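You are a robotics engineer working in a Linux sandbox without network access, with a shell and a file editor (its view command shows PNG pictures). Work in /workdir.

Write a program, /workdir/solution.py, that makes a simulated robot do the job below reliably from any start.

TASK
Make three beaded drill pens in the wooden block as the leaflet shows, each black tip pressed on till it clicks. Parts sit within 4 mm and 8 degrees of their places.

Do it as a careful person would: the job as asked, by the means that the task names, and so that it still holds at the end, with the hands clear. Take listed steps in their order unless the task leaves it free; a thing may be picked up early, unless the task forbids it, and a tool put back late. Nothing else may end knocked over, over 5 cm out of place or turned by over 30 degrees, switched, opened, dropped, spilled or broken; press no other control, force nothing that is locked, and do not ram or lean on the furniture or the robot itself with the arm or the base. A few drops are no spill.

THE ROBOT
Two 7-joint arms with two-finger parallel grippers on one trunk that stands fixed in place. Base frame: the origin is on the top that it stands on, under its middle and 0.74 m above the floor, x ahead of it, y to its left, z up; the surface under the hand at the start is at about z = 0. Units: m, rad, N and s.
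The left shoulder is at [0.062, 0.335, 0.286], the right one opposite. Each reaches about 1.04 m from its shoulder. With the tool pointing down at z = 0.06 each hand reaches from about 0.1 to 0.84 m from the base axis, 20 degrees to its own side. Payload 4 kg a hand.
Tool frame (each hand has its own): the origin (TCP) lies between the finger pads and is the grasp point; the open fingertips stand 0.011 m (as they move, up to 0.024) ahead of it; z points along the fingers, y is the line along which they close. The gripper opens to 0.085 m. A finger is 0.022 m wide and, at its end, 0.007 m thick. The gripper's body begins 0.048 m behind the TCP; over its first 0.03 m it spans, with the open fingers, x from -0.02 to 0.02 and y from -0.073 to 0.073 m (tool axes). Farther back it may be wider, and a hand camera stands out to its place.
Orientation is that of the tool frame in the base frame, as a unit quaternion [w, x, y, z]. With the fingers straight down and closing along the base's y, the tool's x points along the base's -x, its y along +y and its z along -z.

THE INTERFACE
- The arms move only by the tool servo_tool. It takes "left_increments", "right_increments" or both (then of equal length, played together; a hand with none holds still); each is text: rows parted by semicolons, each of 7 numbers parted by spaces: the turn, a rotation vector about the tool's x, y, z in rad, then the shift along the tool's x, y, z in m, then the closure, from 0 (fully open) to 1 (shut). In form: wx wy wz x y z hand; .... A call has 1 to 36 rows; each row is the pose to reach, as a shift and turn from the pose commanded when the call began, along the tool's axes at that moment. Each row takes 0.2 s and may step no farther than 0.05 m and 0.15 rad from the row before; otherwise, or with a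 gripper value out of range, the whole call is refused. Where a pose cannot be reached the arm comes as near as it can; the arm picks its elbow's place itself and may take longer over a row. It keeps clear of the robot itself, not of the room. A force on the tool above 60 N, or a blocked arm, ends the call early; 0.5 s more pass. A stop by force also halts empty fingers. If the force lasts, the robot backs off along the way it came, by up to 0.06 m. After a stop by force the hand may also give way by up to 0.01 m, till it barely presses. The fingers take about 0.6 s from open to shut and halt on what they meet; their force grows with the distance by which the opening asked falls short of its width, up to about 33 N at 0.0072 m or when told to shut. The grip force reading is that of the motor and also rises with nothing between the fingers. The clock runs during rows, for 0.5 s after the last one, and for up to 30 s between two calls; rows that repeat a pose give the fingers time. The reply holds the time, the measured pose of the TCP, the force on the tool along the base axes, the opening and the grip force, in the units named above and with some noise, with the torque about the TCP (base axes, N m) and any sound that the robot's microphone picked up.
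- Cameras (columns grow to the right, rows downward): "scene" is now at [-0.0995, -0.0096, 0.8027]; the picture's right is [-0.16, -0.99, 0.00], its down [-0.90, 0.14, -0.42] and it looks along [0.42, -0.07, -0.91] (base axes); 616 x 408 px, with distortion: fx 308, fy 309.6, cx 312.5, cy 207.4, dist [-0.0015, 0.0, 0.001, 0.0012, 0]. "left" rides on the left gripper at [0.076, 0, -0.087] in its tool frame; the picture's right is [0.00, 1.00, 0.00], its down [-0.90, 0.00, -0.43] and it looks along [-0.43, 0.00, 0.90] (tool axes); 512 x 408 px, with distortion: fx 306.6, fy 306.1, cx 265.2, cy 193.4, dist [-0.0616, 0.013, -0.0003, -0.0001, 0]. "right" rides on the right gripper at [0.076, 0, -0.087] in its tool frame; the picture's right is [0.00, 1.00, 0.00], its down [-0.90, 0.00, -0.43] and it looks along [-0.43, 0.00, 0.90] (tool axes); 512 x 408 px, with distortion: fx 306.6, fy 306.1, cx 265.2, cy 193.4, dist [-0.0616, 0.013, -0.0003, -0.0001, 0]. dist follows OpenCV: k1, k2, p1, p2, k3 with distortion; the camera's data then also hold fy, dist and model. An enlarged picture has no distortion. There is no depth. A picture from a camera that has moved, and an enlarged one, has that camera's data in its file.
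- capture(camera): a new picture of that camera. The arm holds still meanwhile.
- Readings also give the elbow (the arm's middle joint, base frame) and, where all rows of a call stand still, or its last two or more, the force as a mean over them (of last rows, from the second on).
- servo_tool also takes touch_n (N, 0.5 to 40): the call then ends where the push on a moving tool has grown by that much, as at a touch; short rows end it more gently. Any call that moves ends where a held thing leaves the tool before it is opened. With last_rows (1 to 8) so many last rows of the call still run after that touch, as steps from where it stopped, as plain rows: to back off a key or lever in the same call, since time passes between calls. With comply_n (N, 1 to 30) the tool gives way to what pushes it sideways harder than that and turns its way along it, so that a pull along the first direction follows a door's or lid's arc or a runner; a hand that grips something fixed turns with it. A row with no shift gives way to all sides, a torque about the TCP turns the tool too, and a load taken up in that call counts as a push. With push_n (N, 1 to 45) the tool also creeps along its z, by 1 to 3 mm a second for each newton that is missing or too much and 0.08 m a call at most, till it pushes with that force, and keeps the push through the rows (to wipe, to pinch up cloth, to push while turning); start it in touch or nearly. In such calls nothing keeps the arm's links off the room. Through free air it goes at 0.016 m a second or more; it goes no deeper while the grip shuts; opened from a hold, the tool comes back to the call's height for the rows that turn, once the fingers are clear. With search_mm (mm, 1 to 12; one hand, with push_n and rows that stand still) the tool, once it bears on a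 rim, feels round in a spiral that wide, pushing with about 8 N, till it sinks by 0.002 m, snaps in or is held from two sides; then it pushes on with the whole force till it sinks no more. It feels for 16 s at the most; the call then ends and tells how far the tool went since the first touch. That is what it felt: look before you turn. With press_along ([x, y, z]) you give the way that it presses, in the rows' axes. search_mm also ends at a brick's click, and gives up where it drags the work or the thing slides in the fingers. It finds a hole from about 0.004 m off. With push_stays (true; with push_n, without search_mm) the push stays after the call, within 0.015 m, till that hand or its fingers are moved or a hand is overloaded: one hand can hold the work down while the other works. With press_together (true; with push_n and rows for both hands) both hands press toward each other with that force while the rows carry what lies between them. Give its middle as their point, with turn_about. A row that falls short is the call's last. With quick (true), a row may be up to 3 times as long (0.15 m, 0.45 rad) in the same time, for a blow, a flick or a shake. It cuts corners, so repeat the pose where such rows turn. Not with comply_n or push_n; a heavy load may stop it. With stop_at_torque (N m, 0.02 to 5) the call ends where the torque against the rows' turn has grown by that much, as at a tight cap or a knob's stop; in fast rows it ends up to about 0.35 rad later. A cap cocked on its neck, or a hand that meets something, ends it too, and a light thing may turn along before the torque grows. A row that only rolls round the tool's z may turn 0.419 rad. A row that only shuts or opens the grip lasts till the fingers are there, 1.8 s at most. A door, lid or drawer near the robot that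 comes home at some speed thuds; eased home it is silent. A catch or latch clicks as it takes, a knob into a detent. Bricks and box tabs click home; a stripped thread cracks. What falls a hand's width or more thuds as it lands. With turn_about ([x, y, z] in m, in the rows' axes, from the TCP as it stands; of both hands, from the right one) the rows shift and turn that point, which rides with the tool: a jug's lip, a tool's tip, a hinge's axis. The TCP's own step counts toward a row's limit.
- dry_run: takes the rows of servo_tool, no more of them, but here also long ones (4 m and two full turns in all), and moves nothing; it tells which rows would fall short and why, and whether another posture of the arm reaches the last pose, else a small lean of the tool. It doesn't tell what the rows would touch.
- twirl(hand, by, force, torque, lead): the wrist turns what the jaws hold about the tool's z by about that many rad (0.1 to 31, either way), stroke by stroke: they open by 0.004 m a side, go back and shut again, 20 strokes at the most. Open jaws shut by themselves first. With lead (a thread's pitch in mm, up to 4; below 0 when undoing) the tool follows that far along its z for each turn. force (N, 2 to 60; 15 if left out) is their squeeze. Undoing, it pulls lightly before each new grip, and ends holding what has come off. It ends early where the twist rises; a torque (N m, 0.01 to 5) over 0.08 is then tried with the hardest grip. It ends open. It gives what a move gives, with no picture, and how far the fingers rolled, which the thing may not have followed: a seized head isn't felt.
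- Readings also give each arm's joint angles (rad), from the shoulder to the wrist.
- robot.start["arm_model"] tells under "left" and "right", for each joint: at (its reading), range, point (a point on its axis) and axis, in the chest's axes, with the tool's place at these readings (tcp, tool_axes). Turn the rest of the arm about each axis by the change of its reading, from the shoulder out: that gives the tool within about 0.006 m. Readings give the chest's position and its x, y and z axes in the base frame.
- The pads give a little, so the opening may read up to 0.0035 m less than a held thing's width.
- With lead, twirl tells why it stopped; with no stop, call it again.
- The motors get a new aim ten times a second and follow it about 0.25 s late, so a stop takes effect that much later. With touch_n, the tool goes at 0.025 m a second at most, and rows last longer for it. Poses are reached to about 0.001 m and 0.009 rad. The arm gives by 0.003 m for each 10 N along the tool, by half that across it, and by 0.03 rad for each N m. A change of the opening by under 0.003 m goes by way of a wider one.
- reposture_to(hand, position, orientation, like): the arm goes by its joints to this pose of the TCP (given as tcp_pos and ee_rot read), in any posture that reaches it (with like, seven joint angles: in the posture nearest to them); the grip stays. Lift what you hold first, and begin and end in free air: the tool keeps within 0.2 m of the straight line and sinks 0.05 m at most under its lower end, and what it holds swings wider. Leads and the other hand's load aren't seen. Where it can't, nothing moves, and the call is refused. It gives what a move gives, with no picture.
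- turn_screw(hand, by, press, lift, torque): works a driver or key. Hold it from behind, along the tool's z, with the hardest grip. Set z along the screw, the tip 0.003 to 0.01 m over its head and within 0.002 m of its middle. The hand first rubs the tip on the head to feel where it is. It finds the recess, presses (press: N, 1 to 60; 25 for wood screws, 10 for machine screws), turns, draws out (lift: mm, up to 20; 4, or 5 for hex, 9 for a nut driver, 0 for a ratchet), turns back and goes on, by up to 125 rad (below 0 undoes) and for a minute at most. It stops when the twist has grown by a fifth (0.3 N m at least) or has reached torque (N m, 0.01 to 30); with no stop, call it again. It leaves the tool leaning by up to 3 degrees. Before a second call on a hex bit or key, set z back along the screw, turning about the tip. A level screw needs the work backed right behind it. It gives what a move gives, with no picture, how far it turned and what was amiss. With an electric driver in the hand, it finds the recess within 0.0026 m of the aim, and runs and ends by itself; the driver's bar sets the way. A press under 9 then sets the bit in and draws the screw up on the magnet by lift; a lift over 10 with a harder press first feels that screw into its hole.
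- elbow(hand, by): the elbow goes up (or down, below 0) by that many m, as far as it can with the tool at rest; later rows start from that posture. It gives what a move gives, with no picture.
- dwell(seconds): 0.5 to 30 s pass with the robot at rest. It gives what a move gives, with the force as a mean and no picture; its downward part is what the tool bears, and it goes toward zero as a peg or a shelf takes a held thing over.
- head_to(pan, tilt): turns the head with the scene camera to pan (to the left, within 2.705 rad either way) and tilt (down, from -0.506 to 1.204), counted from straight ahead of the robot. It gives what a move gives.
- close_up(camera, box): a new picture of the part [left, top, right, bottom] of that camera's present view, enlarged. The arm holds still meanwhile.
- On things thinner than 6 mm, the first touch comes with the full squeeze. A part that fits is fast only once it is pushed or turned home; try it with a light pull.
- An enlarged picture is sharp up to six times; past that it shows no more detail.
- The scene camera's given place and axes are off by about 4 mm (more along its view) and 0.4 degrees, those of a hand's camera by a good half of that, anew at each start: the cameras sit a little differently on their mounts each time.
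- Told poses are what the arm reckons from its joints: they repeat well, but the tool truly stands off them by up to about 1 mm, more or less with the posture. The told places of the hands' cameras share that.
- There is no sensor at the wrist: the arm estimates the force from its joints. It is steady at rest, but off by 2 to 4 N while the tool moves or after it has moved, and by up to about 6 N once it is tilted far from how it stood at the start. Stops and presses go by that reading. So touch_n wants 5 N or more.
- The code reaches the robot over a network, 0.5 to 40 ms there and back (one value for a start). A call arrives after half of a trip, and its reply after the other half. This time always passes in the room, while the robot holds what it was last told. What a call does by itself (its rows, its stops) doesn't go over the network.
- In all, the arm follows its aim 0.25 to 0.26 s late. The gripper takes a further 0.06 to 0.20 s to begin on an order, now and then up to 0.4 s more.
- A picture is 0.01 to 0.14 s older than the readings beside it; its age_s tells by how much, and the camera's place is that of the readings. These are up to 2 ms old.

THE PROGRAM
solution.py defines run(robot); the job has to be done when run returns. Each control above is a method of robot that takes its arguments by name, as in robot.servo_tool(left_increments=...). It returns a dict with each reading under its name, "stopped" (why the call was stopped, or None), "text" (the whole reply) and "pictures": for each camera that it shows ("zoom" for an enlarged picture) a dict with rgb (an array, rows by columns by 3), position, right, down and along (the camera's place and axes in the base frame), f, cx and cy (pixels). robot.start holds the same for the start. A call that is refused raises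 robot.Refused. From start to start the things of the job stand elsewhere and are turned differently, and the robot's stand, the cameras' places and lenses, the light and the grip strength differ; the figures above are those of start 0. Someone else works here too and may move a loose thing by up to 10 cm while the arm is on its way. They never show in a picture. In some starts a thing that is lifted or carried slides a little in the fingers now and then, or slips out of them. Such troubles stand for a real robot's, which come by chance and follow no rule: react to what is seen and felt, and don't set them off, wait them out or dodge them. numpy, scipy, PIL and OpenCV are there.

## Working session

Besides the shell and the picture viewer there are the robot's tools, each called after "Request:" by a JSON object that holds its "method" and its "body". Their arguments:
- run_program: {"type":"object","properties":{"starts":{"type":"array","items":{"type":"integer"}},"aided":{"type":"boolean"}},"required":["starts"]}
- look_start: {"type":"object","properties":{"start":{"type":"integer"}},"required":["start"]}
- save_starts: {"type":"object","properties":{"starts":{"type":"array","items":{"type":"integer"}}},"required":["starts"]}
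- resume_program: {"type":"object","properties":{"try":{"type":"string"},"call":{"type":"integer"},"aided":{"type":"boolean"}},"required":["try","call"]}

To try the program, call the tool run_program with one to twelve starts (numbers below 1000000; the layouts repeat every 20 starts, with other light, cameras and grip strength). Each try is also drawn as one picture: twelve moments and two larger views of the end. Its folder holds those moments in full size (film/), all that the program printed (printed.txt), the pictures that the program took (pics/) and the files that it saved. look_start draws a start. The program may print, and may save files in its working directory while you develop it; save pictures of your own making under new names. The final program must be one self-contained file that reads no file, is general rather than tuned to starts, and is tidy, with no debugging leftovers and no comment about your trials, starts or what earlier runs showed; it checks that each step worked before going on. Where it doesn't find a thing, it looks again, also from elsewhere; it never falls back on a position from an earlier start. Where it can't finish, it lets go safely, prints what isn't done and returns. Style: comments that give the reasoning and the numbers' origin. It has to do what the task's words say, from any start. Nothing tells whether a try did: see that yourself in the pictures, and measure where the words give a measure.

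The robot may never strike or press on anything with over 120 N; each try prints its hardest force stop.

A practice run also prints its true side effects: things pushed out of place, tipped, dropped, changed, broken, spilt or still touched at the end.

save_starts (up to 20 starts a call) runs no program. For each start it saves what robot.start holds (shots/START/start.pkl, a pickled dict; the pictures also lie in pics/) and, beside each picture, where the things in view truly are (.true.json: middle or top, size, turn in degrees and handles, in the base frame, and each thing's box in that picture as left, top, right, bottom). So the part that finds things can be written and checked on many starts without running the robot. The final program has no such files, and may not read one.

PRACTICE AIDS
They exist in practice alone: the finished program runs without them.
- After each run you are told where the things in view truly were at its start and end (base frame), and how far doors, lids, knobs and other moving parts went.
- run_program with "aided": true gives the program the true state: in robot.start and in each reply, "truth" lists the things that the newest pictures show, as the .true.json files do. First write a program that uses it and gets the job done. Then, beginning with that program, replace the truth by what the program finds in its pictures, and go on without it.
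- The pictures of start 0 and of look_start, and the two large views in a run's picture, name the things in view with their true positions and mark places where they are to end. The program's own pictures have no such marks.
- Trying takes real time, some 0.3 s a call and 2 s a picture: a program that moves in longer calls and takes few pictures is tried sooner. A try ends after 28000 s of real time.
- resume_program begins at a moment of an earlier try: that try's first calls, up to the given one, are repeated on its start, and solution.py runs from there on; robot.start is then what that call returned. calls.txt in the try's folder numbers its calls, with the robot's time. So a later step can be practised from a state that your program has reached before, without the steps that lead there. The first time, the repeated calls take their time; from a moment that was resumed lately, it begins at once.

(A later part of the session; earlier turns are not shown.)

```bash
cd /workdir && wc -l dev/p*.py && cat dev/p0_head.py dev/p1_geom.py dev/p2_arm.py
```

```text
    10 dev/p0_head.py
    71 dev/p1_geom.py
   178 dev/p2_arm.py
   221 dev/p3_view.py
   196 dev/p4_kit.py
    35 dev/p4b_fingers.py
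   271 dev/p5_motion.py
   341 dev/p6_plan.py
   238 dev/p7_find.py
   602 dev/p8_job.py
     4 dev/peek.py
  2167 total
"""Make three beaded drill pens in the wooden block."""

from collections import Counter
from copy import copy
from dataclasses import dataclass, field, replace

import cv2
import numpy as np
from scipy.spatial import ConvexHull
from scipy.spatial.transform import Rotation


# ------------------------------------------------------------------------------------------------
# Geometry. A pose is a 4 x 4 matrix; most helpers also take stacks of them.
# ------------------------------------------------------------------------------------------------

X, Y, Z = np.eye(3)


def unit(v):
    v = np.asarray(v, float)
    return v / np.maximum(np.linalg.norm(v, axis=-1, keepdims=True), 1e-12)


def wrap(angle, period=2 * np.pi):
    return (angle + period / 2) % period - period / 2


def grid(*ranges):
    return [values.ravel() for values in np.meshgrid(*(np.arange(*limits) for limits in ranges))]


def turn(axis, angle):
    """Rotation matrix about an axis; a stack of them for an array of angles."""
    angle = np.asarray(angle, float)
    vectors = (angle[..., None] * unit(axis)).reshape(-1, 3)
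    return Rotation.from_rotvec(vectors).as_matrix().reshape(angle.shape + (3, 3))


def pose(position=(0, 0, 0), rotation=np.eye(3)):
    position, rotation = np.asarray(position, float), np.asarray(rotation, float)
    result = np.zeros(np.broadcast_shapes(position.shape[:-1], rotation.shape[:-2]) + (4, 4))
    result[..., :3, :3], result[..., :3, 3], result[..., 3, 3] = rotation, position, 1
    return result


def apply(frame, points):
    return np.asarray(points) @ np.swapaxes(frame[..., :3, :3], -1, -2) + frame[..., None, :3, 3]


def shifted(frame, by):
    return pose(frame[..., :3, 3] + by, frame[..., :3, :3])


def frame_along(axis, hint=X):
    """A rotation whose z is the given axis and whose x is as near to the hint as it can be."""
    z = unit(axis)
    y = np.cross(z, hint)
    y = unit(y if np.linalg.norm(y) > 1e-3 else np.cross(z, [0.3, 0.8, 0.5]))
    return np.column_stack([np.cross(y, z), y, z])


def tool_rotation(bearing, tilt=0.0):
    """Fingers down, the camera on the side of this compass bearing; a tilt lifts the camera."""
    return turn(Z, bearing) @ np.diag([1.0, -1.0, -1.0]) @ turn(Y, tilt)


def gap(a, b):
    """Distance and angle between two poses."""
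    cosine = (np.einsum("...ij,...ij", a[..., :3, :3], b[..., :3, :3]) - 1) / 2
    return np.linalg.norm(a[..., :3, 3] - b[..., :3, 3], axis=-1), np.arccos(np.clip(cosine, -1, 1))


def straight(a, b, step, angle_step=0.1):
    """Evenly spaced poses after a, up to and including b."""
    distance, angle = gap(a, b)
    count = int(max(distance / step, angle / angle_step)) + 1
    share = np.arange(1, count + 1)[:, None] / count
    change = Rotation.from_matrix(b[:3, :3] @ a[:3, :3].T).as_rotvec()
    return pose(a[:3, 3] + share * (b[:3, 3] - a[:3, 3]),
                Rotation.from_rotvec(share * change).as_matrix() @ a[:3, :3])


# ------------------------------------------------------------------------------------------------
# The robot's body. The lengths and signs are those of robot.start["arm_model"] with all joints at
# zero; its sideways offsets of under 7 mm are left out, since this model only judges reach and
# clearance. The hand's outline was measured in pictures that the other hand took of it.
# ------------------------------------------------------------------------------------------------

HANDS = ("left", "right")
SHOULDER = {"left": np.array([0.06, 0.33, 0.2857]), "right": np.array([0.06, -0.33, 0.2857])}
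JOINT_SIGN = {"left": np.array([-1, 1, 1, 1, 1, 1, 1]), "right": np.array([1, 1, -1, 1, -1, 1, -1])}
UPPER_ARM, FOREARM, WRIST_TO_TCP = 0.4208, 0.3143, 0.3095
JOINT_LIMIT = np.array([3.054, 2.199, 3.054, 2.530, 3.054, 2.042, 3.054])
JOINT_SPARE = np.array([0.35, 0.15, 0.35, 0.06, 0.35, 0.12, 0.40])
HALF_TURN = np.diag([-1.0, -1.0, 1.0])
FULL_OPENING = 0.085
CAMERA_AT, CAMERA_LOOKS = np.array([0.076, 0, -0.087]), unit([-0.43, 0, 0.903])


def other(hand):
    return HANDS[1 - HANDS.index(hand)]


def forward(hand, joints):
    """Elbow, wrist and tool pose for joint readings."""
    a = np.moveaxis(np.asarray(joints) * JOINT_SIGN[hand], -1, 0)
    upper = turn(Z, a[0]) @ turn(Y, a[1])
    fore = upper @ turn(Z, a[2]) @ turn(Y, a[3])
    tool = fore @ turn(Z, a[4]) @ turn(Y, a[5]) @ turn(Z, a[6]) @ HALF_TURN
    elbow = SHOULDER[hand] + UPPER_ARM * upper[..., 2]
    wrist = elbow + FOREARM * fore[..., 2]
    return elbow, wrist, pose(wrist + WRIST_TO_TCP * tool[..., 2], tool)


def inverse(hand, tool):
    """Joint readings with the elbow straight above the line from shoulder to wrist, and how far
    (rad) they stay inside their working range; that is negative for a pose out of reach."""
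    reach = tool[..., :3, 3] - WRIST_TO_TCP * tool[..., :3, 2] - SHOULDER[hand]
    span = np.linalg.norm(reach, axis=-1)
    bend = np.arccos(np.clip((span**2 - UPPER_ARM**2 - FOREARM**2) / (2 * UPPER_ARM * FOREARM), -1, 1))
    swing = np.arctan2(reach[..., 1], reach[..., 0])
    lean = np.arccos(reach[..., 2] / span) - np.arctan2(FOREARM * np.sin(bend),
                                                        UPPER_ARM + FOREARM * np.cos(bend))
    rest = np.swapaxes(turn(Z, swing) @ turn(Y, lean + bend), -1, -2) @ tool[..., :3, :3] @ HALF_TURN
    joints = np.stack([swing, lean, 0 * swing, bend, np.arctan2(rest[..., 1, 2], rest[..., 0, 2]),
                       np.arccos(np.clip(rest[..., 2, 2], -1, 1)),
                       np.arctan2(rest[..., 2, 1], -rest[..., 2, 0])], -1) * JOINT_SIGN[hand]
    spare = np.min(JOINT_LIMIT - JOINT_SPARE - np.abs(joints), axis=-1)
    # A stretched elbow or a straight wrist is a singular posture, where joints would have to race.
    return joints, np.minimum(spare, np.minimum(joints[..., 3] - 0.35, joints[..., 5] - 0.35))


def fingertips(opening):
    """How far the fingertips stand ahead of the TCP: they swing on links 57 mm long."""
    return -0.0328 + np.sqrt(0.0572**2 - (np.asarray(opening) / 2 - 0.0056) ** 2)


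def hand_spheres(opening):
    """The hand as rows of x, y, z, radius and the berth that each piece is to be given."""
    tip, face = fingertips(opening), opening / 2
    knuckle = np.array([face + 0.020, tip - 0.049])
    spheres = []
    for side in (1, -1):
        for back in (0.0035, 0.008):
            spheres += [(x, side * (face + 0.0035), tip - back, 0.0037, 0.001)
                        for x in (-0.0078, -0.0026, 0.0026, 0.0078)]
        for back in (0.013, 0.021, 0.029, 0.037):
            spheres += [(x, side * (face + 0.0066), tip - back, 0.007, 0.002) for x in (-0.005, 0.005)]
        for share in (0, 0.33, 0.67, 1):
            y, z = knuckle + share * (np.array([0.057, -0.075]) - knuckle)
            spheres += [(x, side * y, z, 0.014, 0.004) for x in (-0.007, 0.007)]
        for y, z in ((face + 0.010, tip - 0.048), (face / 2 + 0.015, -0.045), (0.022, -0.060), (0.006, -0.058)):
            spheres += [(x, side * y, z, 0.010, 0.002) for x in (-0.010, 0.010)]
        spheres += [(0, side * 0.022, -0.080, 0.025, 0.004), (0.068, side * 0.030, -0.158, 0.025, 0.006)]
    spheres += [(0, 0, z, 0.041, 0.006) for z in (-0.100, -0.130, -0.160, -0.200, -0.240, -0.275)]
    spheres += [(0.085, 0, -0.099, 0.023, 0.006), (0.055, 0, -0.120, 0.014, 0.006),
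                (0.066, 0, -0.158, 0.025, 0.006), (-0.036, 0, -0.101, 0.026, 0.004), (0, 0, -0.058, 0.010, 0.002)]
    return np.array(spheres)


def arm_spheres(hand, elbow, wrist):
    """Upper arm and forearm in the same form, in the base frame."""
    share = np.linspace(0, 1, 6)[:, None]
    elbow, wrist = elbow[..., None, :], wrist[..., None, :]
    centres = np.concatenate([SHOULDER[hand] + share[2:] * (elbow - SHOULDER[hand]),
                              elbow + share[1:] * (wrist - elbow)], axis=-2)
    return np.concatenate([centres, np.broadcast_to([0.055, 0.010], centres.shape[:-1] + (2,))], -1)


def placed(spheres, frames):
    centres = apply(frames, spheres[:, :3])
    return np.concatenate([centres, np.broadcast_to(spheres[:, 3:], centres.shape[:-1] + (2,))], -1)


@dataclass
class Solid:
    """An obstacle: a box with these half sizes, or the upright cylinder that fits in it."""
    frame: np.ndarray
    half: np.ndarray
    is_round: bool = False

    def __post_init__(self):
        self.extent = np.abs(self.frame[:3, :3]) @ self.half
        self.top = self.frame[2, 3] + self.extent[2]

    def distance(self, points):
        x, y, z = np.moveaxis(np.abs((points - self.frame[:3, 3]) @ self.frame[:3, :3]), -1, 0)
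        if self.is_round:
            x, y = 0, np.sqrt(x * x + y * y)
        return np.sqrt(sum(np.maximum(value - half, 0) ** 2 for value, half in zip((x, y, z), self.half)))


def box(frame, low, high):
    low, high = np.asarray(low, float), np.asarray(high, float)
    return Solid(frame @ pose((low + high) / 2), (high - low) / 2)


def cylinder(start, end, radius):
    start, end = np.asarray(start, float), np.asarray(end, float)
    half = np.array([radius, radius, np.linalg.norm(end - start) / 2])
    return Solid(pose((start + end) / 2, frame_along(end - start)), half, True)


def arm_solids(hand, joints, opening=FULL_OPENING):
    """An arm that stands still, as an obstacle. The upper arm is drawn as wide as its shoulder and the
    15 mm or so at which the robot itself stops the other hand."""
    elbow, wrist, tool = forward(hand, joints)
    upper, fore = unit(elbow - SHOULDER[hand]), unit(wrist - elbow)
    return [cylinder(SHOULDER[hand] - 0.05 * upper, elbow + 0.05 * upper, 0.068),
            cylinder(elbow - 0.05 * fore, wrist + 0.05 * fore, 0.058),
            box(tool, [-0.062, -0.058, -0.36], [0.11, 0.058, -0.072]),
            box(tool, [-0.022, -0.075, -0.09], [0.022, 0.075, -0.018]),
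            box(tool, [-0.014, -opening / 2 - 0.016, -0.02], [0.014, opening / 2 + 0.016, 0.025])]


# The columns under the shoulders, and the head's pole with its foot and bracket.
TRUNK = [cylinder(top * [1, 1, 0], top + 0.045 * Z, 0.053) for top in SHOULDER.values()] + [
    cylinder([0, 0, 0], [0, 0, 0.045], 0.051),
    box(np.eye(4), [-0.10, -0.03, 0.04], [0.074, 0.03, 0.11]),
    cylinder([0, 0, 0.1], [-0.12, 0, 0.75], 0.03),
    box(np.eye(4), [-0.20, -0.08, 0.72], [-0.04, 0.08, 0.9])]


def clearance(spheres, solids, enough=0.03):
    """For each set of spheres, the least room that is left beyond their berths."""
    room = np.full(len(spheres), enough)
    if len(spheres):
        centres, reach = spheres[..., :3], spheres[0, :, 3] + spheres[0, :, 4]
        low, high = centres.min(0), centres.max(0)
        middles, extents = np.array([(solid.frame[:3, 3], solid.extent) for solid in solids]).swapaxes(0, 1)[:, :, None]
        apart = (np.abs(middles - (low + high) / 2) - extents - (high - low) / 2).max(-1)
        for solid, near in zip(solids, apart < reach + enough):
            if near.any():
                room = np.minimum(room, np.min(solid.distance(centres[:, near]) - reach[near], axis=-1))
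    return room


def hidden(eye, points, solids):
    """Whether one of the solids stands between the eye and each of the points."""
    sight = (eye - points)[..., None, :]
    along = np.geomspace(0.004, 0.8 * np.linalg.norm(sight, axis=-1).min(), 60)
    line = points[..., None, :] + unit(sight) * along[:, None]
    return np.any([solid.distance(line).min(-1) < 0.002 for solid in solids], axis=0)


def follow(hand, joints, path):
    """The joint readings along a path of tool poses. The arm picks its elbow's place by turning its
    joints as little as it can, so the pseudo-inverse foretells it."""
    nudges, course = np.vstack([np.zeros(7), 1e-5 * np.eye(7)]), []
    for target in path:
        for _ in range(2):
            poses = np.concatenate([forward(hand, joints + nudges)[2], target[None]])
            turns = Rotation.from_matrix(poses[1:, :3, :3] @ poses[0, :3, :3].T).as_rotvec()
            steps = np.hstack([poses[1:, :3, 3] - poses[0, :3, 3], turns])
            jacobian = steps[:7].T / 1e-5
            joints = joints + jacobian.T @ np.linalg.solve(jacobian @ jacobian.T + 1e-5 * np.eye(6), steps[7])
        course.append(joints)
    return np.array(course)
```

```bash
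cd /workdir && cat dev/p5_motion.py dev/p6_plan.py
```

```text
# ------------------------------------------------------------------------------------------------
# Moving the arms
# ------------------------------------------------------------------------------------------------

class Trouble(Exception):
    """A step didn't work. The job lets go of what it holds, looks again and has another try."""


class Hopeless(Trouble):
    """No other try can help."""


# A row may step 0.05 m and 0.15 rad; a call may have 36 rows.
ROW_STEP, ROW_TURN, CALL_ROWS = 0.046, 0.138, 36
# What was planned has to stay possible when the true poses differ from the planned ones by this much.
SLACK = 0.0012
RANDOM = np.random.default_rng(0)
ARM_EXCESS = 0.019      # with their berth, the arm's spheres are so much thicker than its links
# Resting places, their y counted from the block: high enough for the other arm to work below and to
# leave the head's view free. The right one is as far out as the wall beside the table lets it be.
REST = {"left": pose([0.33, 0.55, 0.36], tool_rotation(0)), "right": pose([0.38, -0.455, 0.42], tool_rotation(0))}


def room_at(hand, tools, joints, spheres, solids, enough):
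    """The clearance of the hand, and that of the arm, at each of these poses."""
    elbow, wrist, _ = forward(hand, joints)
    return np.array([clearance(placed(spheres, tools), solids, enough),
                     clearance(arm_spheres(hand, elbow, wrist), solids, enough)])


def arc(hand, start, goal):
    """The tool's path if the joints turn evenly. It goes round the arm's own column and takes the wrist
    the way round that its range allows."""
    ends = inverse(hand, np.array([start, goal]))[0]
    path = forward(hand, np.linspace(*ends, 200))[2]
    distance, angle = gap(path[1:], path[:-1])
    effort = np.concatenate([[0], np.cumsum(np.maximum(distance / ROW_STEP, angle / ROW_TURN))])
    shares = np.interp(np.linspace(0, effort[-1], int(effort[-1]) + 2)[1:], effort, np.linspace(0, 1, 200))
    return forward(hand, ends[0] + shares[:, None] * (ends[1] - ends[0]))[2]


def lifted(hand, tool, height, spheres, solids):
    """The pose raised to this height, or as far toward it as the arm can go. If the other arm hangs over
    the hand, it backs away from that arm as it rises."""
    rises, best = np.linspace(0, max(height - tool[2, 3], 0), 12), tool
    away = unit((tool[:3, 3] - SHOULDER[other(hand)]) * [1, 1, 0])
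    for slant in (0, 0.3, 0.6, 1) if rises[-1] else ():
        poses = shifted(tool, np.outer(rises, Z + slant * away))
        room = clearance(placed(spheres, poses), solids)
        free = room > min(room[0], 0.001) - SLACK + np.minimum(0.15 * slant * rises, 0.012)
        top = poses[max(np.logical_and.accumulate(free & (inverse(hand, poses)[1] > -0.05)).sum() - 1, 0)]
        best = top if top[2, 3] > best[2, 3] else best
        if free.all():
            break
    return best


def route(hand, start, goal, spheres, solids, least=0.3):
    """Rows that go up, across and down, at the lowest height that leaves room. The arm follows late and so
    cuts corners: the middle of a long way should have 18 mm more than its ends. None if no height leaves
    the least share of that."""
    best = None
    for height in (0, 0.07, 0.10, 0.14, 0.18, 0.22, 0.27, 0.33, 0.40):
        first, last = (lifted(hand, end, height, spheres, solids) for end in (start, goal))
        across = arc(hand, first, last)
        corners = [start, first, *across, last, goal]
        legs = [straight(a, b, 0.014) for a, b in zip(corners, corners[1:])]
        fine = np.concatenate(legs)
        away = np.minimum(gap(fine, start)[0], np.linalg.norm((fine - goal)[:, :2, 3], axis=-1))
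        by_hand, by_arm = room_at(hand, fine, inverse(hand, fine)[0], spheres, solids, 0.02) + SLACK
        share = min((by_hand / (0.0005 + np.minimum(0.2 * away, 0.018)))[len(legs[0]):].min(),
                    1 + by_arm.min() / ARM_EXCESS)
        if share > least:
            up, down = (list(straight(a, b, 0.035)) * bool(gap(a, b)[0]) for a, b in ((start, first), (last, goal)))
            best, least = np.array([*up, *across, *down]), share + 0.1
        if share > 1:
            break
    return best


def joint_route(hand, start, goal, spheres, solids):
    """Postures from start to goal between which the joints may turn evenly; None if none are found. If the
    direct way is barred, postures drawn at random are linked to each end, till one of them links to both."""
    def room(course):
        by_hand, by_arm = room_at(hand, forward(hand, course)[2], course, spheres, solids, 0.012)
        return np.minimum(by_hand, by_arm + ARM_EXCESS)

    def free(a, b):
        """The arm's model errs by 5 mm or so. Twice that is kept, but for less near an end that has less."""
        course = np.linspace(a, b, int(np.abs(b - a).max() / 0.02) + 2)
        wanted = (at_ends - SLACK + 0.03 * np.abs(course[:, None] - ends).max(-1)).min(-1)
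        return np.all(room(course) > np.minimum(wanted, 0.010))

    ends, trees = np.array([start, goal]), ([[start]], [[goal]])
    at_ends = room(ends)
    if free(start, goal):
        return ends
    for spread in np.linspace(0.1, 0.6, 500):
        via = start + RANDOM.random() * (goal - start) + spread * RANDOM.standard_normal(7) * [1, 0.5, 0, 1, 1, 1, 2]
        if np.all(np.abs(via) < JOINT_LIMIT - JOINT_SPARE) and min(via[3], via[5]) > 0.4:
            nearest = [min(tree, key=lambda way: np.abs(way[-1] - via).max()) for tree in trees]
            links = [(tree, way) for tree, way in zip(trees, nearest) if free(way[-1], via)]
            if len(links) == 2:
                return np.array([*nearest[0], via, *nearest[1][::-1]])
            for tree, way in links:
                tree.append(way + [via])
    return None


class Arms:
    """The robot's readings, and moves that keep clear of the bench."""

    def __init__(self, robot):
        self.robot, self.reply, self.bench = robot, robot.start, None
        self.asked = {hand: FULL_OPENING for hand in HANDS}
        self.rest_poses = {hand: self.tool(hand) for hand in HANDS}
        self.load = None        # the part that is held,
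        self.holder = None      # the hand that holds it,
        self.hold = None        # and its pose in that tool's frame
        self.clicks = 0

    def call(self, control, **arguments):
        try:
            reply = getattr(self.robot, control)(**arguments)
        except self.robot.Refused as refusal:
            raise Trouble(f"{control} was refused: {refusal}") from None
        self.clicks += any(word in str(reply.get("heard")) for word in ("snap", "click"))
        if "left_tcp_pos" in reply:
            self.reply = reply
        return reply

    def tool(self, hand):
        w, x, y, z = self.reply[hand + "_ee_rot"]
        return pose(self.reply[hand + "_tcp_pos"], Rotation.from_quat([x, y, z, w]).as_matrix())

    def joints(self, hand):
        return np.array(self.reply[hand + "_joint angles"])

    def opening(self, hand):
        return self.reply[hand + "_gripper_width"]

    def grips(self, hand):
        """Whether something keeps the fingers from shutting as far as they were asked to."""
        return self.opening(hand) > max(self.asked[hand], 0) + 0.0015

    def force(self, hand):
        return np.array(self.reply[hand + "_wrist_force"])

    def rows(self, hand, path):
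        steps = np.linalg.inv(self.tool(hand)) @ path
        closure = np.clip(1 - self.asked[hand] / FULL_OPENING, 0, 1)
        table = np.column_stack([Rotation.from_matrix(steps[:, :3, :3]).as_rotvec(), steps[:, :3, 3],
                                 np.full(len(steps), closure)])
        return {hand + "_increments": ";".join(" ".join(f"{v:.5f}" for v in row) for row in table)}

    def play(self, hand, path, **options):
        """Run through the poses; tell why the robot stopped early, if it did."""
        for piece in np.array_split(path, -(-len(path) // CALL_ROWS)) if len(path) else ():
            if gap(self.tool(hand), piece[0])[0] > 0.0495 or gap(self.tool(hand), piece[0])[1] > 0.1485:
                return "the arm fell short"
            reply = self.call("servo_tool", **self.rows(hand, piece), **options)
            if reply["stopped"]:
                return reply["stopped"]
        return None

    def line(self, hand, goal, step=0.02, **options):
        return self.play(hand, straight(self.tool(hand), goal, step), **options)

    def settle(self, hand, goal):
        """A long move ends up to 2 mm short. A short one makes that up, and brings the arm to rest."""
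        for _ in range(3):
            self.line(hand, goal)
            distance, angle = gap(self.tool(hand), goal)
            if distance < 0.0003 and angle < 0.005:
                break

    def set_opening(self, hand, opening):
        """One row that only works the fingers lasts till they are there."""
        self.asked[hand] = opening
        self.call("servo_tool", **{hand + "_increments":
                                   f"0 0 0 0 0 0 {np.clip(1 - opening / FULL_OPENING, 0, 1):.4f}"})

    def holds(self, hand):
        return self.load is not None and self.holder == hand

    def load_frame(self):
        return self.tool(self.holder) @ self.hold

    def obstacles(self, hand, without=None, resting=False):
        """All that this arm must not touch; the other arm as it stands, or as it will rest."""
        idle, solids = other(hand), TRUNK + (self.bench.solids(without) if self.bench else [])
        if self.holds(idle):
            solids += self.load.shape.solids(self.load_frame())
        elif resting and not self.rests(idle):
            return solids + arm_solids(idle, inverse(idle, self.rest_poses[idle])[0])
        return solids + arm_solids(idle, self.joints(idle), self.opening(idle))

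    def outline(self, hand):
        if self.holds(hand):
            return np.vstack([hand_spheres(self.opening(hand)), self.load.shape.spheres(self.hold)])
        return hand_spheres(self.asked[hand])

    def has_way(self, hand, goal, opening):
        """Whether the empty hand has a plain way there, from where it is or from its resting place."""
        spheres, solids = hand_spheres(opening), self.obstacles(hand, resting=True)
        return any(route(hand, start, goal, spheres, solids) is not None
                   for start in (self.tool(hand), self.rest_poses[hand]))

    def suits_rows(self, hand, path):
        """Rows are quick, but let the elbow wander. Tell whether it stays near its place and clear of
        things along this path, and whether the robot agrees that every row can be reached."""
        course = follow(hand, self.joints(hand), path)
        elbows, wrists, _ = forward(hand, course)
        return (np.linalg.norm(elbows[-1] - forward(hand, inverse(hand, path[-1])[0])[0]) < 0.10
                and np.all(np.abs(course) < JOINT_LIMIT - 0.02)
                and clearance(arm_spheres(hand, elbows, wrists), self.obstacles(hand)).min() > 0
                and "fall short" not in self.call(
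                    "dry_run", **self.rows(hand, path[::-1][::-(-len(path) // CALL_ROWS)][::-1]))["text"])

    def reposture(self, hand, goal):
        """Go there by the joints, which also rights the elbow; tell why the robot stopped, if it did. It turns
        them evenly only while the tool stays near the straight line, so the way is cut into short hops."""
        way = joint_route(hand, self.joints(hand), inverse(hand, goal)[0], self.outline(hand), self.obstacles(hand))
        if way is None:
            return "there is no free way"
        for a, b in zip(way, way[1:]):
            for joints in np.linspace(a, b, int(np.abs(b - a).max() / 0.8) + 2)[1:]:
                tool = forward(hand, joints)[2]
                reply = self.call("reposture_to", hand=hand, position=tool[:3, 3].tolist(), like=joints.tolist(),
                                  orientation=Rotation.from_matrix(tool[:3, :3]).as_quat()[[3, 0, 1, 2]].tolist())
                if reply["stopped"]:
                    return reply["stopped"]
        return None

    def travel(self, hand, goal):
        """Move through free air: by rows if there is a roomy way that suits them, else up, across by the
        joints, and down."""
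        spheres, solids = self.outline(hand), self.obstacles(hand)
        path = route(hand, self.tool(hand), goal, spheres, solids, 0.6)
        if path is not None and self.suits_rows(hand, path):
            stopped = self.play(hand, path)
        else:
            first, last = (lifted(hand, end, 0.22, spheres, solids) for end in (self.tool(hand), goal))
            stopped = self.line(hand, first, 0.035) or self.reposture(hand, last) or self.line(hand, goal, 0.035)
        distance, angle = gap(self.tool(hand), goal)
        if stopped or distance > 0.01 or angle > 0.05:
            raise Trouble(f"the {hand} arm didn't arrive: {stopped or 'it fell short'}")

    def rests(self, hand):
        return gap(self.tool(hand), self.rest_poses[hand])[0] < 0.02

    def rest(self, hand):
        if not self.rests(hand):
            self.travel(hand, self.rest_poses[hand])

    def rest_both(self):
        """The higher hand first: it may stand in the other's way."""
        for hand in sorted(HANDS, key=lambda hand: -self.tool(hand)[2, 3]):
            self.rest(hand)

    def bring(self, hand, goal, opening):
        """Take an empty hand there. The other arm rests meanwhile, unless it holds a part up to be seen."""
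        if not self.holds(other(hand)):
            self.rest(other(hand))
        self.asked[hand] = opening
        self.travel(hand, goal)
        if abs(self.opening(hand) - opening) > 0.0015:
            self.set_opening(hand, opening)
        self.settle(hand, goal)


# ------------------------------------------------------------------------------------------------
# Choosing a hand, a hold and a way to put the part down. Costs are in rough units of risk.
# ------------------------------------------------------------------------------------------------

FINGER_GAP = 0.0045     # between each open pad and the part; camera and arm together err by about 1 mm
RELEASE_GAP = 0.0035    # the same when it is let go
TIGHT = 8.5             # a plan of this cost holds by a pad's corner and has hardly a millimetre of room
SLIDE = 0.032           # how far a part is drawn out of a corner
STANDOFF = 0.045        # from this far back the camera sees the part well ahead of the fingertips


@dataclass
class Goal:
    """Poses to choose from for a held part: its seat on a pen, or spots to set it down for a better hold."""
    shape: Shape
    spots: np.ndarray
    pen: int = None
    fall: float = 0         # it is let go so much higher than usual

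    def __post_init__(self):
        # Each spot stands for all the turns, and for both ends, that are as good.
        step = self.shape.period if self.shape.period and self.pen is not None else np.radians(15)
        turns = pose(rotation=turn(Z, np.arange(0, 2 * np.pi - 1e-6, step)))
< truncated lines 297-380 >
... > 0.5) & (inside.max(0) > 0.0025))
    on_pad = np.column_stack([across, 0 * across, fingertips(width) - back])[place]
    middle = part.position + (low + high) / 2 * part.axis
    tools = pose(middle - np.einsum("nij,nj->ni", rotations[way], on_pad), rotations[way])
    return tools, costs[place, way], np.column_stack([slants[way], phases[way].round(2), place])


def pose_costs(hand, stages, solids, slack=0):
    """The cost of each of many ways to work, given as stages of tool poses and the hand's spheres there;
    infinite where one is out of reach or touches something. Also the joints at the first stage."""
    solved = [inverse(hand, tools) for tools, _ in stages]
    spare = np.min([spare for _, spare in solved], axis=0)
    room = np.where(spare > -30 * slack, 0.004, -1.0)
    for (tools, spheres), (joints, _) in zip(stages, solved):
        alive = room > -slack
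        room[alive] = np.minimum(room[alive], room_at(hand, tools[alive], joints[alive], spheres, solids, 0.004).min(0))
    costs = 2.5 * (1 - room / 0.004) ** 2 + 4 * np.maximum(0.2 - spare, 0)
    return np.where(room > -slack, costs, np.inf), solved[0][0]


def pick_costs(hand, part, tools, width, solids, finger_gap):
    shut, opened = hand_spheres(width), hand_spheres(width + 2 * finger_gap)
    line_of_sight = np.linspace([0, 0, STANDOFF + 0.02], CAMERA_AT, 24)[2:-8]
    looking = np.vstack([opened, np.column_stack([line_of_sight, np.zeros((len(line_of_sight), 2))])])
    thicker = [solid for solid in part.shape.solids(part.frame) if solid.half[0] > width / 2 + 0.002]
    return pose_costs(hand, [
        (tools, shut), (tools, opened), (standoff(tools, 0.012), opened), (standoff(tools, 0.026), opened),
        (standoff(tools), looking), (shifted(tools, 0.04 * Z), opened)], solids + thicker)


def placings(hand, goal, hold, width, solids, slack=0):
    """The tool poses for putting down a part that is held in this way, with their costs and joints."""
    tools, shut, opened = goal.tools(hold, slack), hand_spheres(width), hand_spheres(width + 2 * RELEASE_GAP)
    costs, joints = pose_costs(
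        hand, [(standoff(shifted(tools, goal.fall * Z), back), opened) for back in (0, 0.02, STANDOFF)] +
        [(shifted(tools, up * Z), shut) for up in np.linspace(goal.fall, goal.rise, 4)], solids, slack)
    return tools, costs + 1.5 * tilt_of(tools), joints


def within_reach(hand, tools, bounds, solids):
    """The holds that are worth a closer test, the cheapest first. Those of one rotation lie within 12 mm
    of each other, so one of them tells whether the arm and the bulk of the hand have room."""
    order = np.argsort(bounds)[:np.isfinite(bounds).sum()]
    _, first, alike = np.unique(tools[order, :3, :3].reshape(-1, 9) @ np.sqrt(np.arange(2, 11)),
                                return_index=True, return_inverse=True)
    spheres, samples = hand_spheres(0.02), tools[order[first]]
    joints, spare = inverse(hand, samples)
    room = room_at(hand, samples, joints, spheres[spheres[:, 3] > 0.02], solids, 0).min(0)
    return order[((spare > -0.05) & (room > -0.012))[alike]]


def best_plan(arms, part, stretch, goal, hands=HANDS, finger_gap=FINGER_GAP, inertia=0.25):
    """The cheapest hold that also lets the part be brought to its goal, or None. Holds are tried in the
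    order of the least that they can cost, so the search can stop soon after the first that works."""
    (tools, own_costs, kinds), width = holds(part, stretch), stretch[0]
    in_hand, bounds = np.linalg.inv(tools) @ part.frame, own_costs.copy()
    for slant, first in zip(*np.unique(kinds[:, 0], return_index=True)):
        bounds[kinds[:, 0] == slant] += 1.5 * tilt_of(goal.tools(in_hand[first])).min(initial=np.inf)
    if goal.pen is not None and part.shape is not BARREL:       # the rod must stay clear of the palm
        rod = in_hand[:, :3, 3] - np.sign(in_hand[:, 2:3, 2]) * in_hand[:, :3, 2] * (ROD_TOP - goal.spots[0, 2, 3])
        bounds[(rod[:, 2] < -0.044) & (np.abs(rod[:, 0]) < 0.025)] = np.inf
    solids = {hand: arms.obstacles(hand, part, resting=True) for hand in hands}
    queues = {hand: within_reach(hand, tools, bounds, solids[hand]) for hand in hands}
    best, onward, failures = Plan(None, None, width, width + 2 * finger_gap, goal, 100), {}, Counter()
    while True:
        options = []
        for hand, queue in queues.items():
            hopeless = [slant for (whose, slant), count in failures.items() if whose == hand and count > 12]
            batch, queues[hand] = np.split(
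                queue[(bounds[queue] < best.cost - 1) & ~np.isin(kinds[queue, 0], hopeless)], [400])
            costs, joints = pick_costs(hand, part, tools[batch], width, solids[hand], finger_gap)
            costs += inertia * np.abs(joints - inverse(hand, arms.tool(hand))[0]).max(-1) + 0.4 * arms.rests(hand)
            options += zip(costs + bounds[batch], costs + own_costs[batch], [hand] * len(batch), batch, joints)
        if not options:
            return best if best.hand else None
        for bound, cost, hand, i, joints in sorted(options, key=lambda option: option[0]):
            if bound > best.cost - 0.3:
                break
            if failures[hand, kinds[i, 0]] > 12:
                continue
            kind = (hand, *kinds[i])
            if kind not in onward:
                onward[kind] = placings(hand, goal, in_hand[i], width, solids[hand])
                failures[hand, kinds[i, 0]] += not np.isfinite(onward[kind][1]).any()
            places, costs, joints_there = onward[kind]
            costs = cost + costs + 0.25 * np.abs(joints_there - joints).max(-1)
            if costs.min(initial=np.inf) < best.cost - 0.2:
                laden = np.vstack([hand_spheres(width), part.shape.spheres(in_hand[i])])
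                above = shifted(places[costs.argmin()], goal.rise * Z)
                if (arms.has_way(hand, standoff(tools[i]), best.opening)
                        and route(hand, shifted(tools[i], 0.04 * Z), above, laden, solids[hand]) is not None):
                    best = replace(best, hand=hand, pick=tools[i], cost=costs.min())
                else:
                    failures[hand, kinds[i, 0]] += 3


def first_plan(arms, part, goals, **options):
    """The plan for the first of the goals that has one, and by the first stretch that has one."""
    plans = (best_plan(arms, part, stretch, goal, **options) for goal in goals for stretch in part.shape.stretches)
    return next(filter(None, plans), None)


def free_places(bench, part):
    """A few places on the board to set a part down: roomy ones, and of those the ones near the block."""
    x, y = grid((-0.07, 0.135, 0.02), (-0.36, 0.37, 0.02))
    points = apply(bench.frame, np.column_stack([x, y, 0 * x + BOARD_TOP]))
    in_the_way = [solid for solid in bench.solids(part) + TRUNK if solid.frame[2, 3] > BOARD_TOP]
    room = np.min([solid.distance(points + 0.006 * Z) for solid in in_the_way], axis=0)
    merit, places = np.minimum(room, 0.06) - 0.05 * np.hypot(x - 0.06, y), []
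    for i in np.argsort(-merit):
        if room[i] > 0.025 and all(np.linalg.norm(points[i] - place) > 0.1 for place in places):
            places.append(points[i])
    return places[:3]


def standing_spots(bench, part):
    return [pose(place - part.shape.foot * Z) for place in free_places(bench, part)] if part.shape is not BARREL else []


def lying_spots(bench, part):
    if part.shape is BARREL:
        return [way for way in bench.frame @ RACK
                if all(gap(way, known.frame)[0] > 0.045 for known in bench.loose if known is not part)]
    return [pose(place + part.shape.width / 2 * Z, turn(Z, bearing) @ frame_along(X, Z))
            for place in free_places(bench, part)[:2]
            for bearing in np.arange(0, np.pi if part.shape.reversible else 6.2, np.pi / 4)]


def onward_goals(bench, part, pen):
    """Where a part may go next if it can be tipped up on the way: onto its pen, or else to stand. A short
    part that is tipped up has a corner of the pads below it, so it has to slip down the last few mm."""
    shape, spots = part.shape, standing_spots(bench, part)
    tipped = not part.upright and shape.length < 0.03
    goals = [Goal(shape, bench.seat(pen, shape), pen, 0.004 * (tipped and shape is not TIP))]
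    return goals + [Goal(shape, spots, fall=0.0065 * tipped)] if spots and not part.upright else goals


def prying_plan(arms, part):
    """A part that stands askew on one of the board's pins is jammed: a straight pull would lift the board.
    Tipped 40 degrees over the far edge of its foot it comes free; the pads face that way, so that it
    can't swing between them. Then it is set down elsewhere. None if the part isn't jammed."""
    shape, foot = part.shape, part.position * [1, 1, 0]
    off = min(foot - apply(arms.bench.frame, PINS), key=np.linalg.norm)
    if not part.upright or not 0.003 < np.linalg.norm(off) < shape.radius:
        return None
    opening, goal = shape.width + 2 * FINGER_GAP, Goal(shape, standing_spots(arms.bench, part))
    shares, plans = np.linspace(0, 1, 21), []
    for skew, side in zip(*grid((-0.8, 0.9, 0.4), (-np.pi / 2, 2, np.pi))):
        bearing = np.arctan2(off[1], off[0]) + skew
        axes = turn(Z, bearing)
        edge = foot + BOARD_TOP * Z + shape.radius * axes[:, 0]
        # The edge rises by 3 mm meanwhile, which keeps the outer finger off the board.
        lever = pose(edge + np.outer(shares, 0.003 * Z), turn(axes[:, 1], 0.7 * shares)) @ pose(
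            foot - edge + (BOARD_TOP + 0.0045 + fingertips(shape.width)) * Z, tool_rotation(bearing + side))
        for hand in HANDS:
            solids = [solid for solid in arms.obstacles(hand, part, resting=True) if solid.top > 0.016]
            cost = (pose_costs(hand, [(lever, hand_spheres(opening))], solids)[0].max() + 5 * abs(skew)
                    + 0.4 * gap(arms.tool(hand), lever[0])[1] + 0.4 * arms.rests(hand))
            plans.append(Plan(hand, lever[0], shape.width, opening, goal, cost, lever[1:]))
    return next((plan for plan in sorted(plans, key=lambda plan: plan.cost)
                 if plan.cost < np.inf and arms.has_way(plan.hand, standoff(plan.pick), opening)), None)


def plan_for(arms, part, pen, **options):
    """The plan that gets the part onto the pen, by way of another resting place if that is safer; or None."""
    bench = arms.bench
    direct = prying_plan(arms, part) or first_plan(arms, part, onward_goals(bench, part, pen), **options)
    if direct and (direct.cost < TIGHT or len(direct.lever)):
        return direct
    frame, rated = part.frame, []
    for part.frame in (standing_spots if part.upright else lying_spots)(bench, part):
        plan = first_plan(arms, part, onward_goals(bench, part, pen))
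        rated += [(plan.cost, part.frame)] if plan and plan.cost < (direct.cost - 2 if direct else np.inf) else []
    part.frame = frame
    spots = [spot for cost, spot in rated if cost < min(cost for cost, _ in rated) + 1]
    detour = first_plan(arms, part, [Goal(part.shape, spots)], **options) if spots else None
    return min(filter(None, (direct, detour)), key=lambda plan: plan.cost, default=None)


def slide_for(arms, part):
    """A way to get a part out of a corner where no finger fits beside it: the open fingers come down
    astride it, as low as its surroundings let them, and move along their closing line. One pushes, and
    the other keeps it from rolling off. Gives hand, tool pose, opening and shift; or None."""
    bench, points = arms.bench, apply(part.frame, part.shape.corners)
    floor, top = points[:, 2].min(), points[:, 2].max()
    beside = [solid for solid in bench.solids(part) + TRUNK if solid.top > floor + 0.004]
    options = []
    for bearing in np.arange(0, 6.2, np.pi / 12):
        axes = turn(Z, bearing)
        track = part.position * [1, 1, 0] + (floor + 0.005) * Z + np.outer(np.linspace(0, SLIDE, 7), axes[:, 1])
        room = np.min([solid.distance(track) for solid in beside], axis=0)
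        low, high = (points @ axes).min(0), (points @ axes).max(0)
        opening = high[1] - low[1] + 2 * FINGER_GAP
        on_pin, frees = room[0] < 0.004, room.min() >= room[0] and room[-1] > min(room[0] + 0.0075, 0.05)
        falls = floor > BOARD_TOP / 2 and not bench.over(BOARD, track[-1], -0.012)
        if on_pin or falls or not frees or opening > FULL_OPENING:
            continue
        sides, tilts, heights = grid((0, 4, np.pi), (-0.75, 0.8, 0.25), (floor + 0.002, top - 0.0025, 0.001))
        rotations = tool_rotation(bearing + sides, tilts)
        # The lowest corner of the pads goes to that height, over the part's middle.
        corners = np.column_stack([0.0066 * np.sign(-rotations[:, 2, 0]).round(), 0 * tilts,
                                   0 * tilts + fingertips(opening) - 0.0044])
        middle = axes @ (low + high) / 2 * [1, 1, 0] + np.outer(heights + 0.0044, Z)
        tools = pose(middle - np.einsum("nij,nj->ni", rotations, corners), rotations)
        stages = [(standoff(shifted(tools, share * SLIDE * axes[:, 1]), back), hand_spheres(opening))
                  for share in (0, 0.5, 1) for back in (0, STANDOFF)]
        for hand in HANDS:
            costs = (pose_costs(hand, stages, arms.obstacles(hand, part, resting=True))[0] + 2 * np.abs(tilts)
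                     + 600 * (heights - floor) - 400 * min(room[-1], 0.06))
            options.append((costs.min(), hand, tools[costs.argmin()], opening, SLIDE * axes[:, 1]))
    return next(((hand, tool, opening, shift)
                 for cost, hand, tool, opening, shift in sorted(options, key=lambda option: option[0])
                 if cost < np.inf and arms.has_way(hand, standoff(tool), opening)), None)


def viewpoints(arms, point, distance, hands=HANDS, across=np.zeros(3)):
    """Hands and tool poses, the handiest first, that have the camera look at the point from this far;
    if a direction is given, then across it rather than along it."""
    rotations = tool_rotation(*grid((0, 6.2, np.pi / 12), (-0.45, 0.7, 0.225)))
    rotations = rotations[rotations[:, 2] @ CAMERA_LOOKS < -0.6]
    tools = pose(point - rotations @ (CAMERA_AT + distance * CAMERA_LOOKS), rotations)
    options = []
    for hand in hands:
        solids = arms.obstacles(hand, resting=True)
        costs, joints = pose_costs(hand, [(tools, hand_spheres(0.03) + [0, 0, 0, 0, 0.008])], solids)
        costs += 2 * tilt_of(tools) + 0.4 * np.abs(joints - inverse(hand, arms.tool(hand))[0]).max(-1)
        costs += 5 * np.abs(rotations @ CAMERA_LOOKS @ across)
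        free = np.flatnonzero(np.isfinite(costs))
        if len(free):
            beside = [solid for solid in solids if solid.distance(point) > 0.005]
            free = free[~hidden(apply(tools[free], [CAMERA_AT])[:, 0], point, beside)]
        options += [(costs[i] + 0.5 * arms.rests(hand), hand, tools[i]) for i in free]
    return [option[1:] for option in sorted(options, key=lambda option: option[0])]
```

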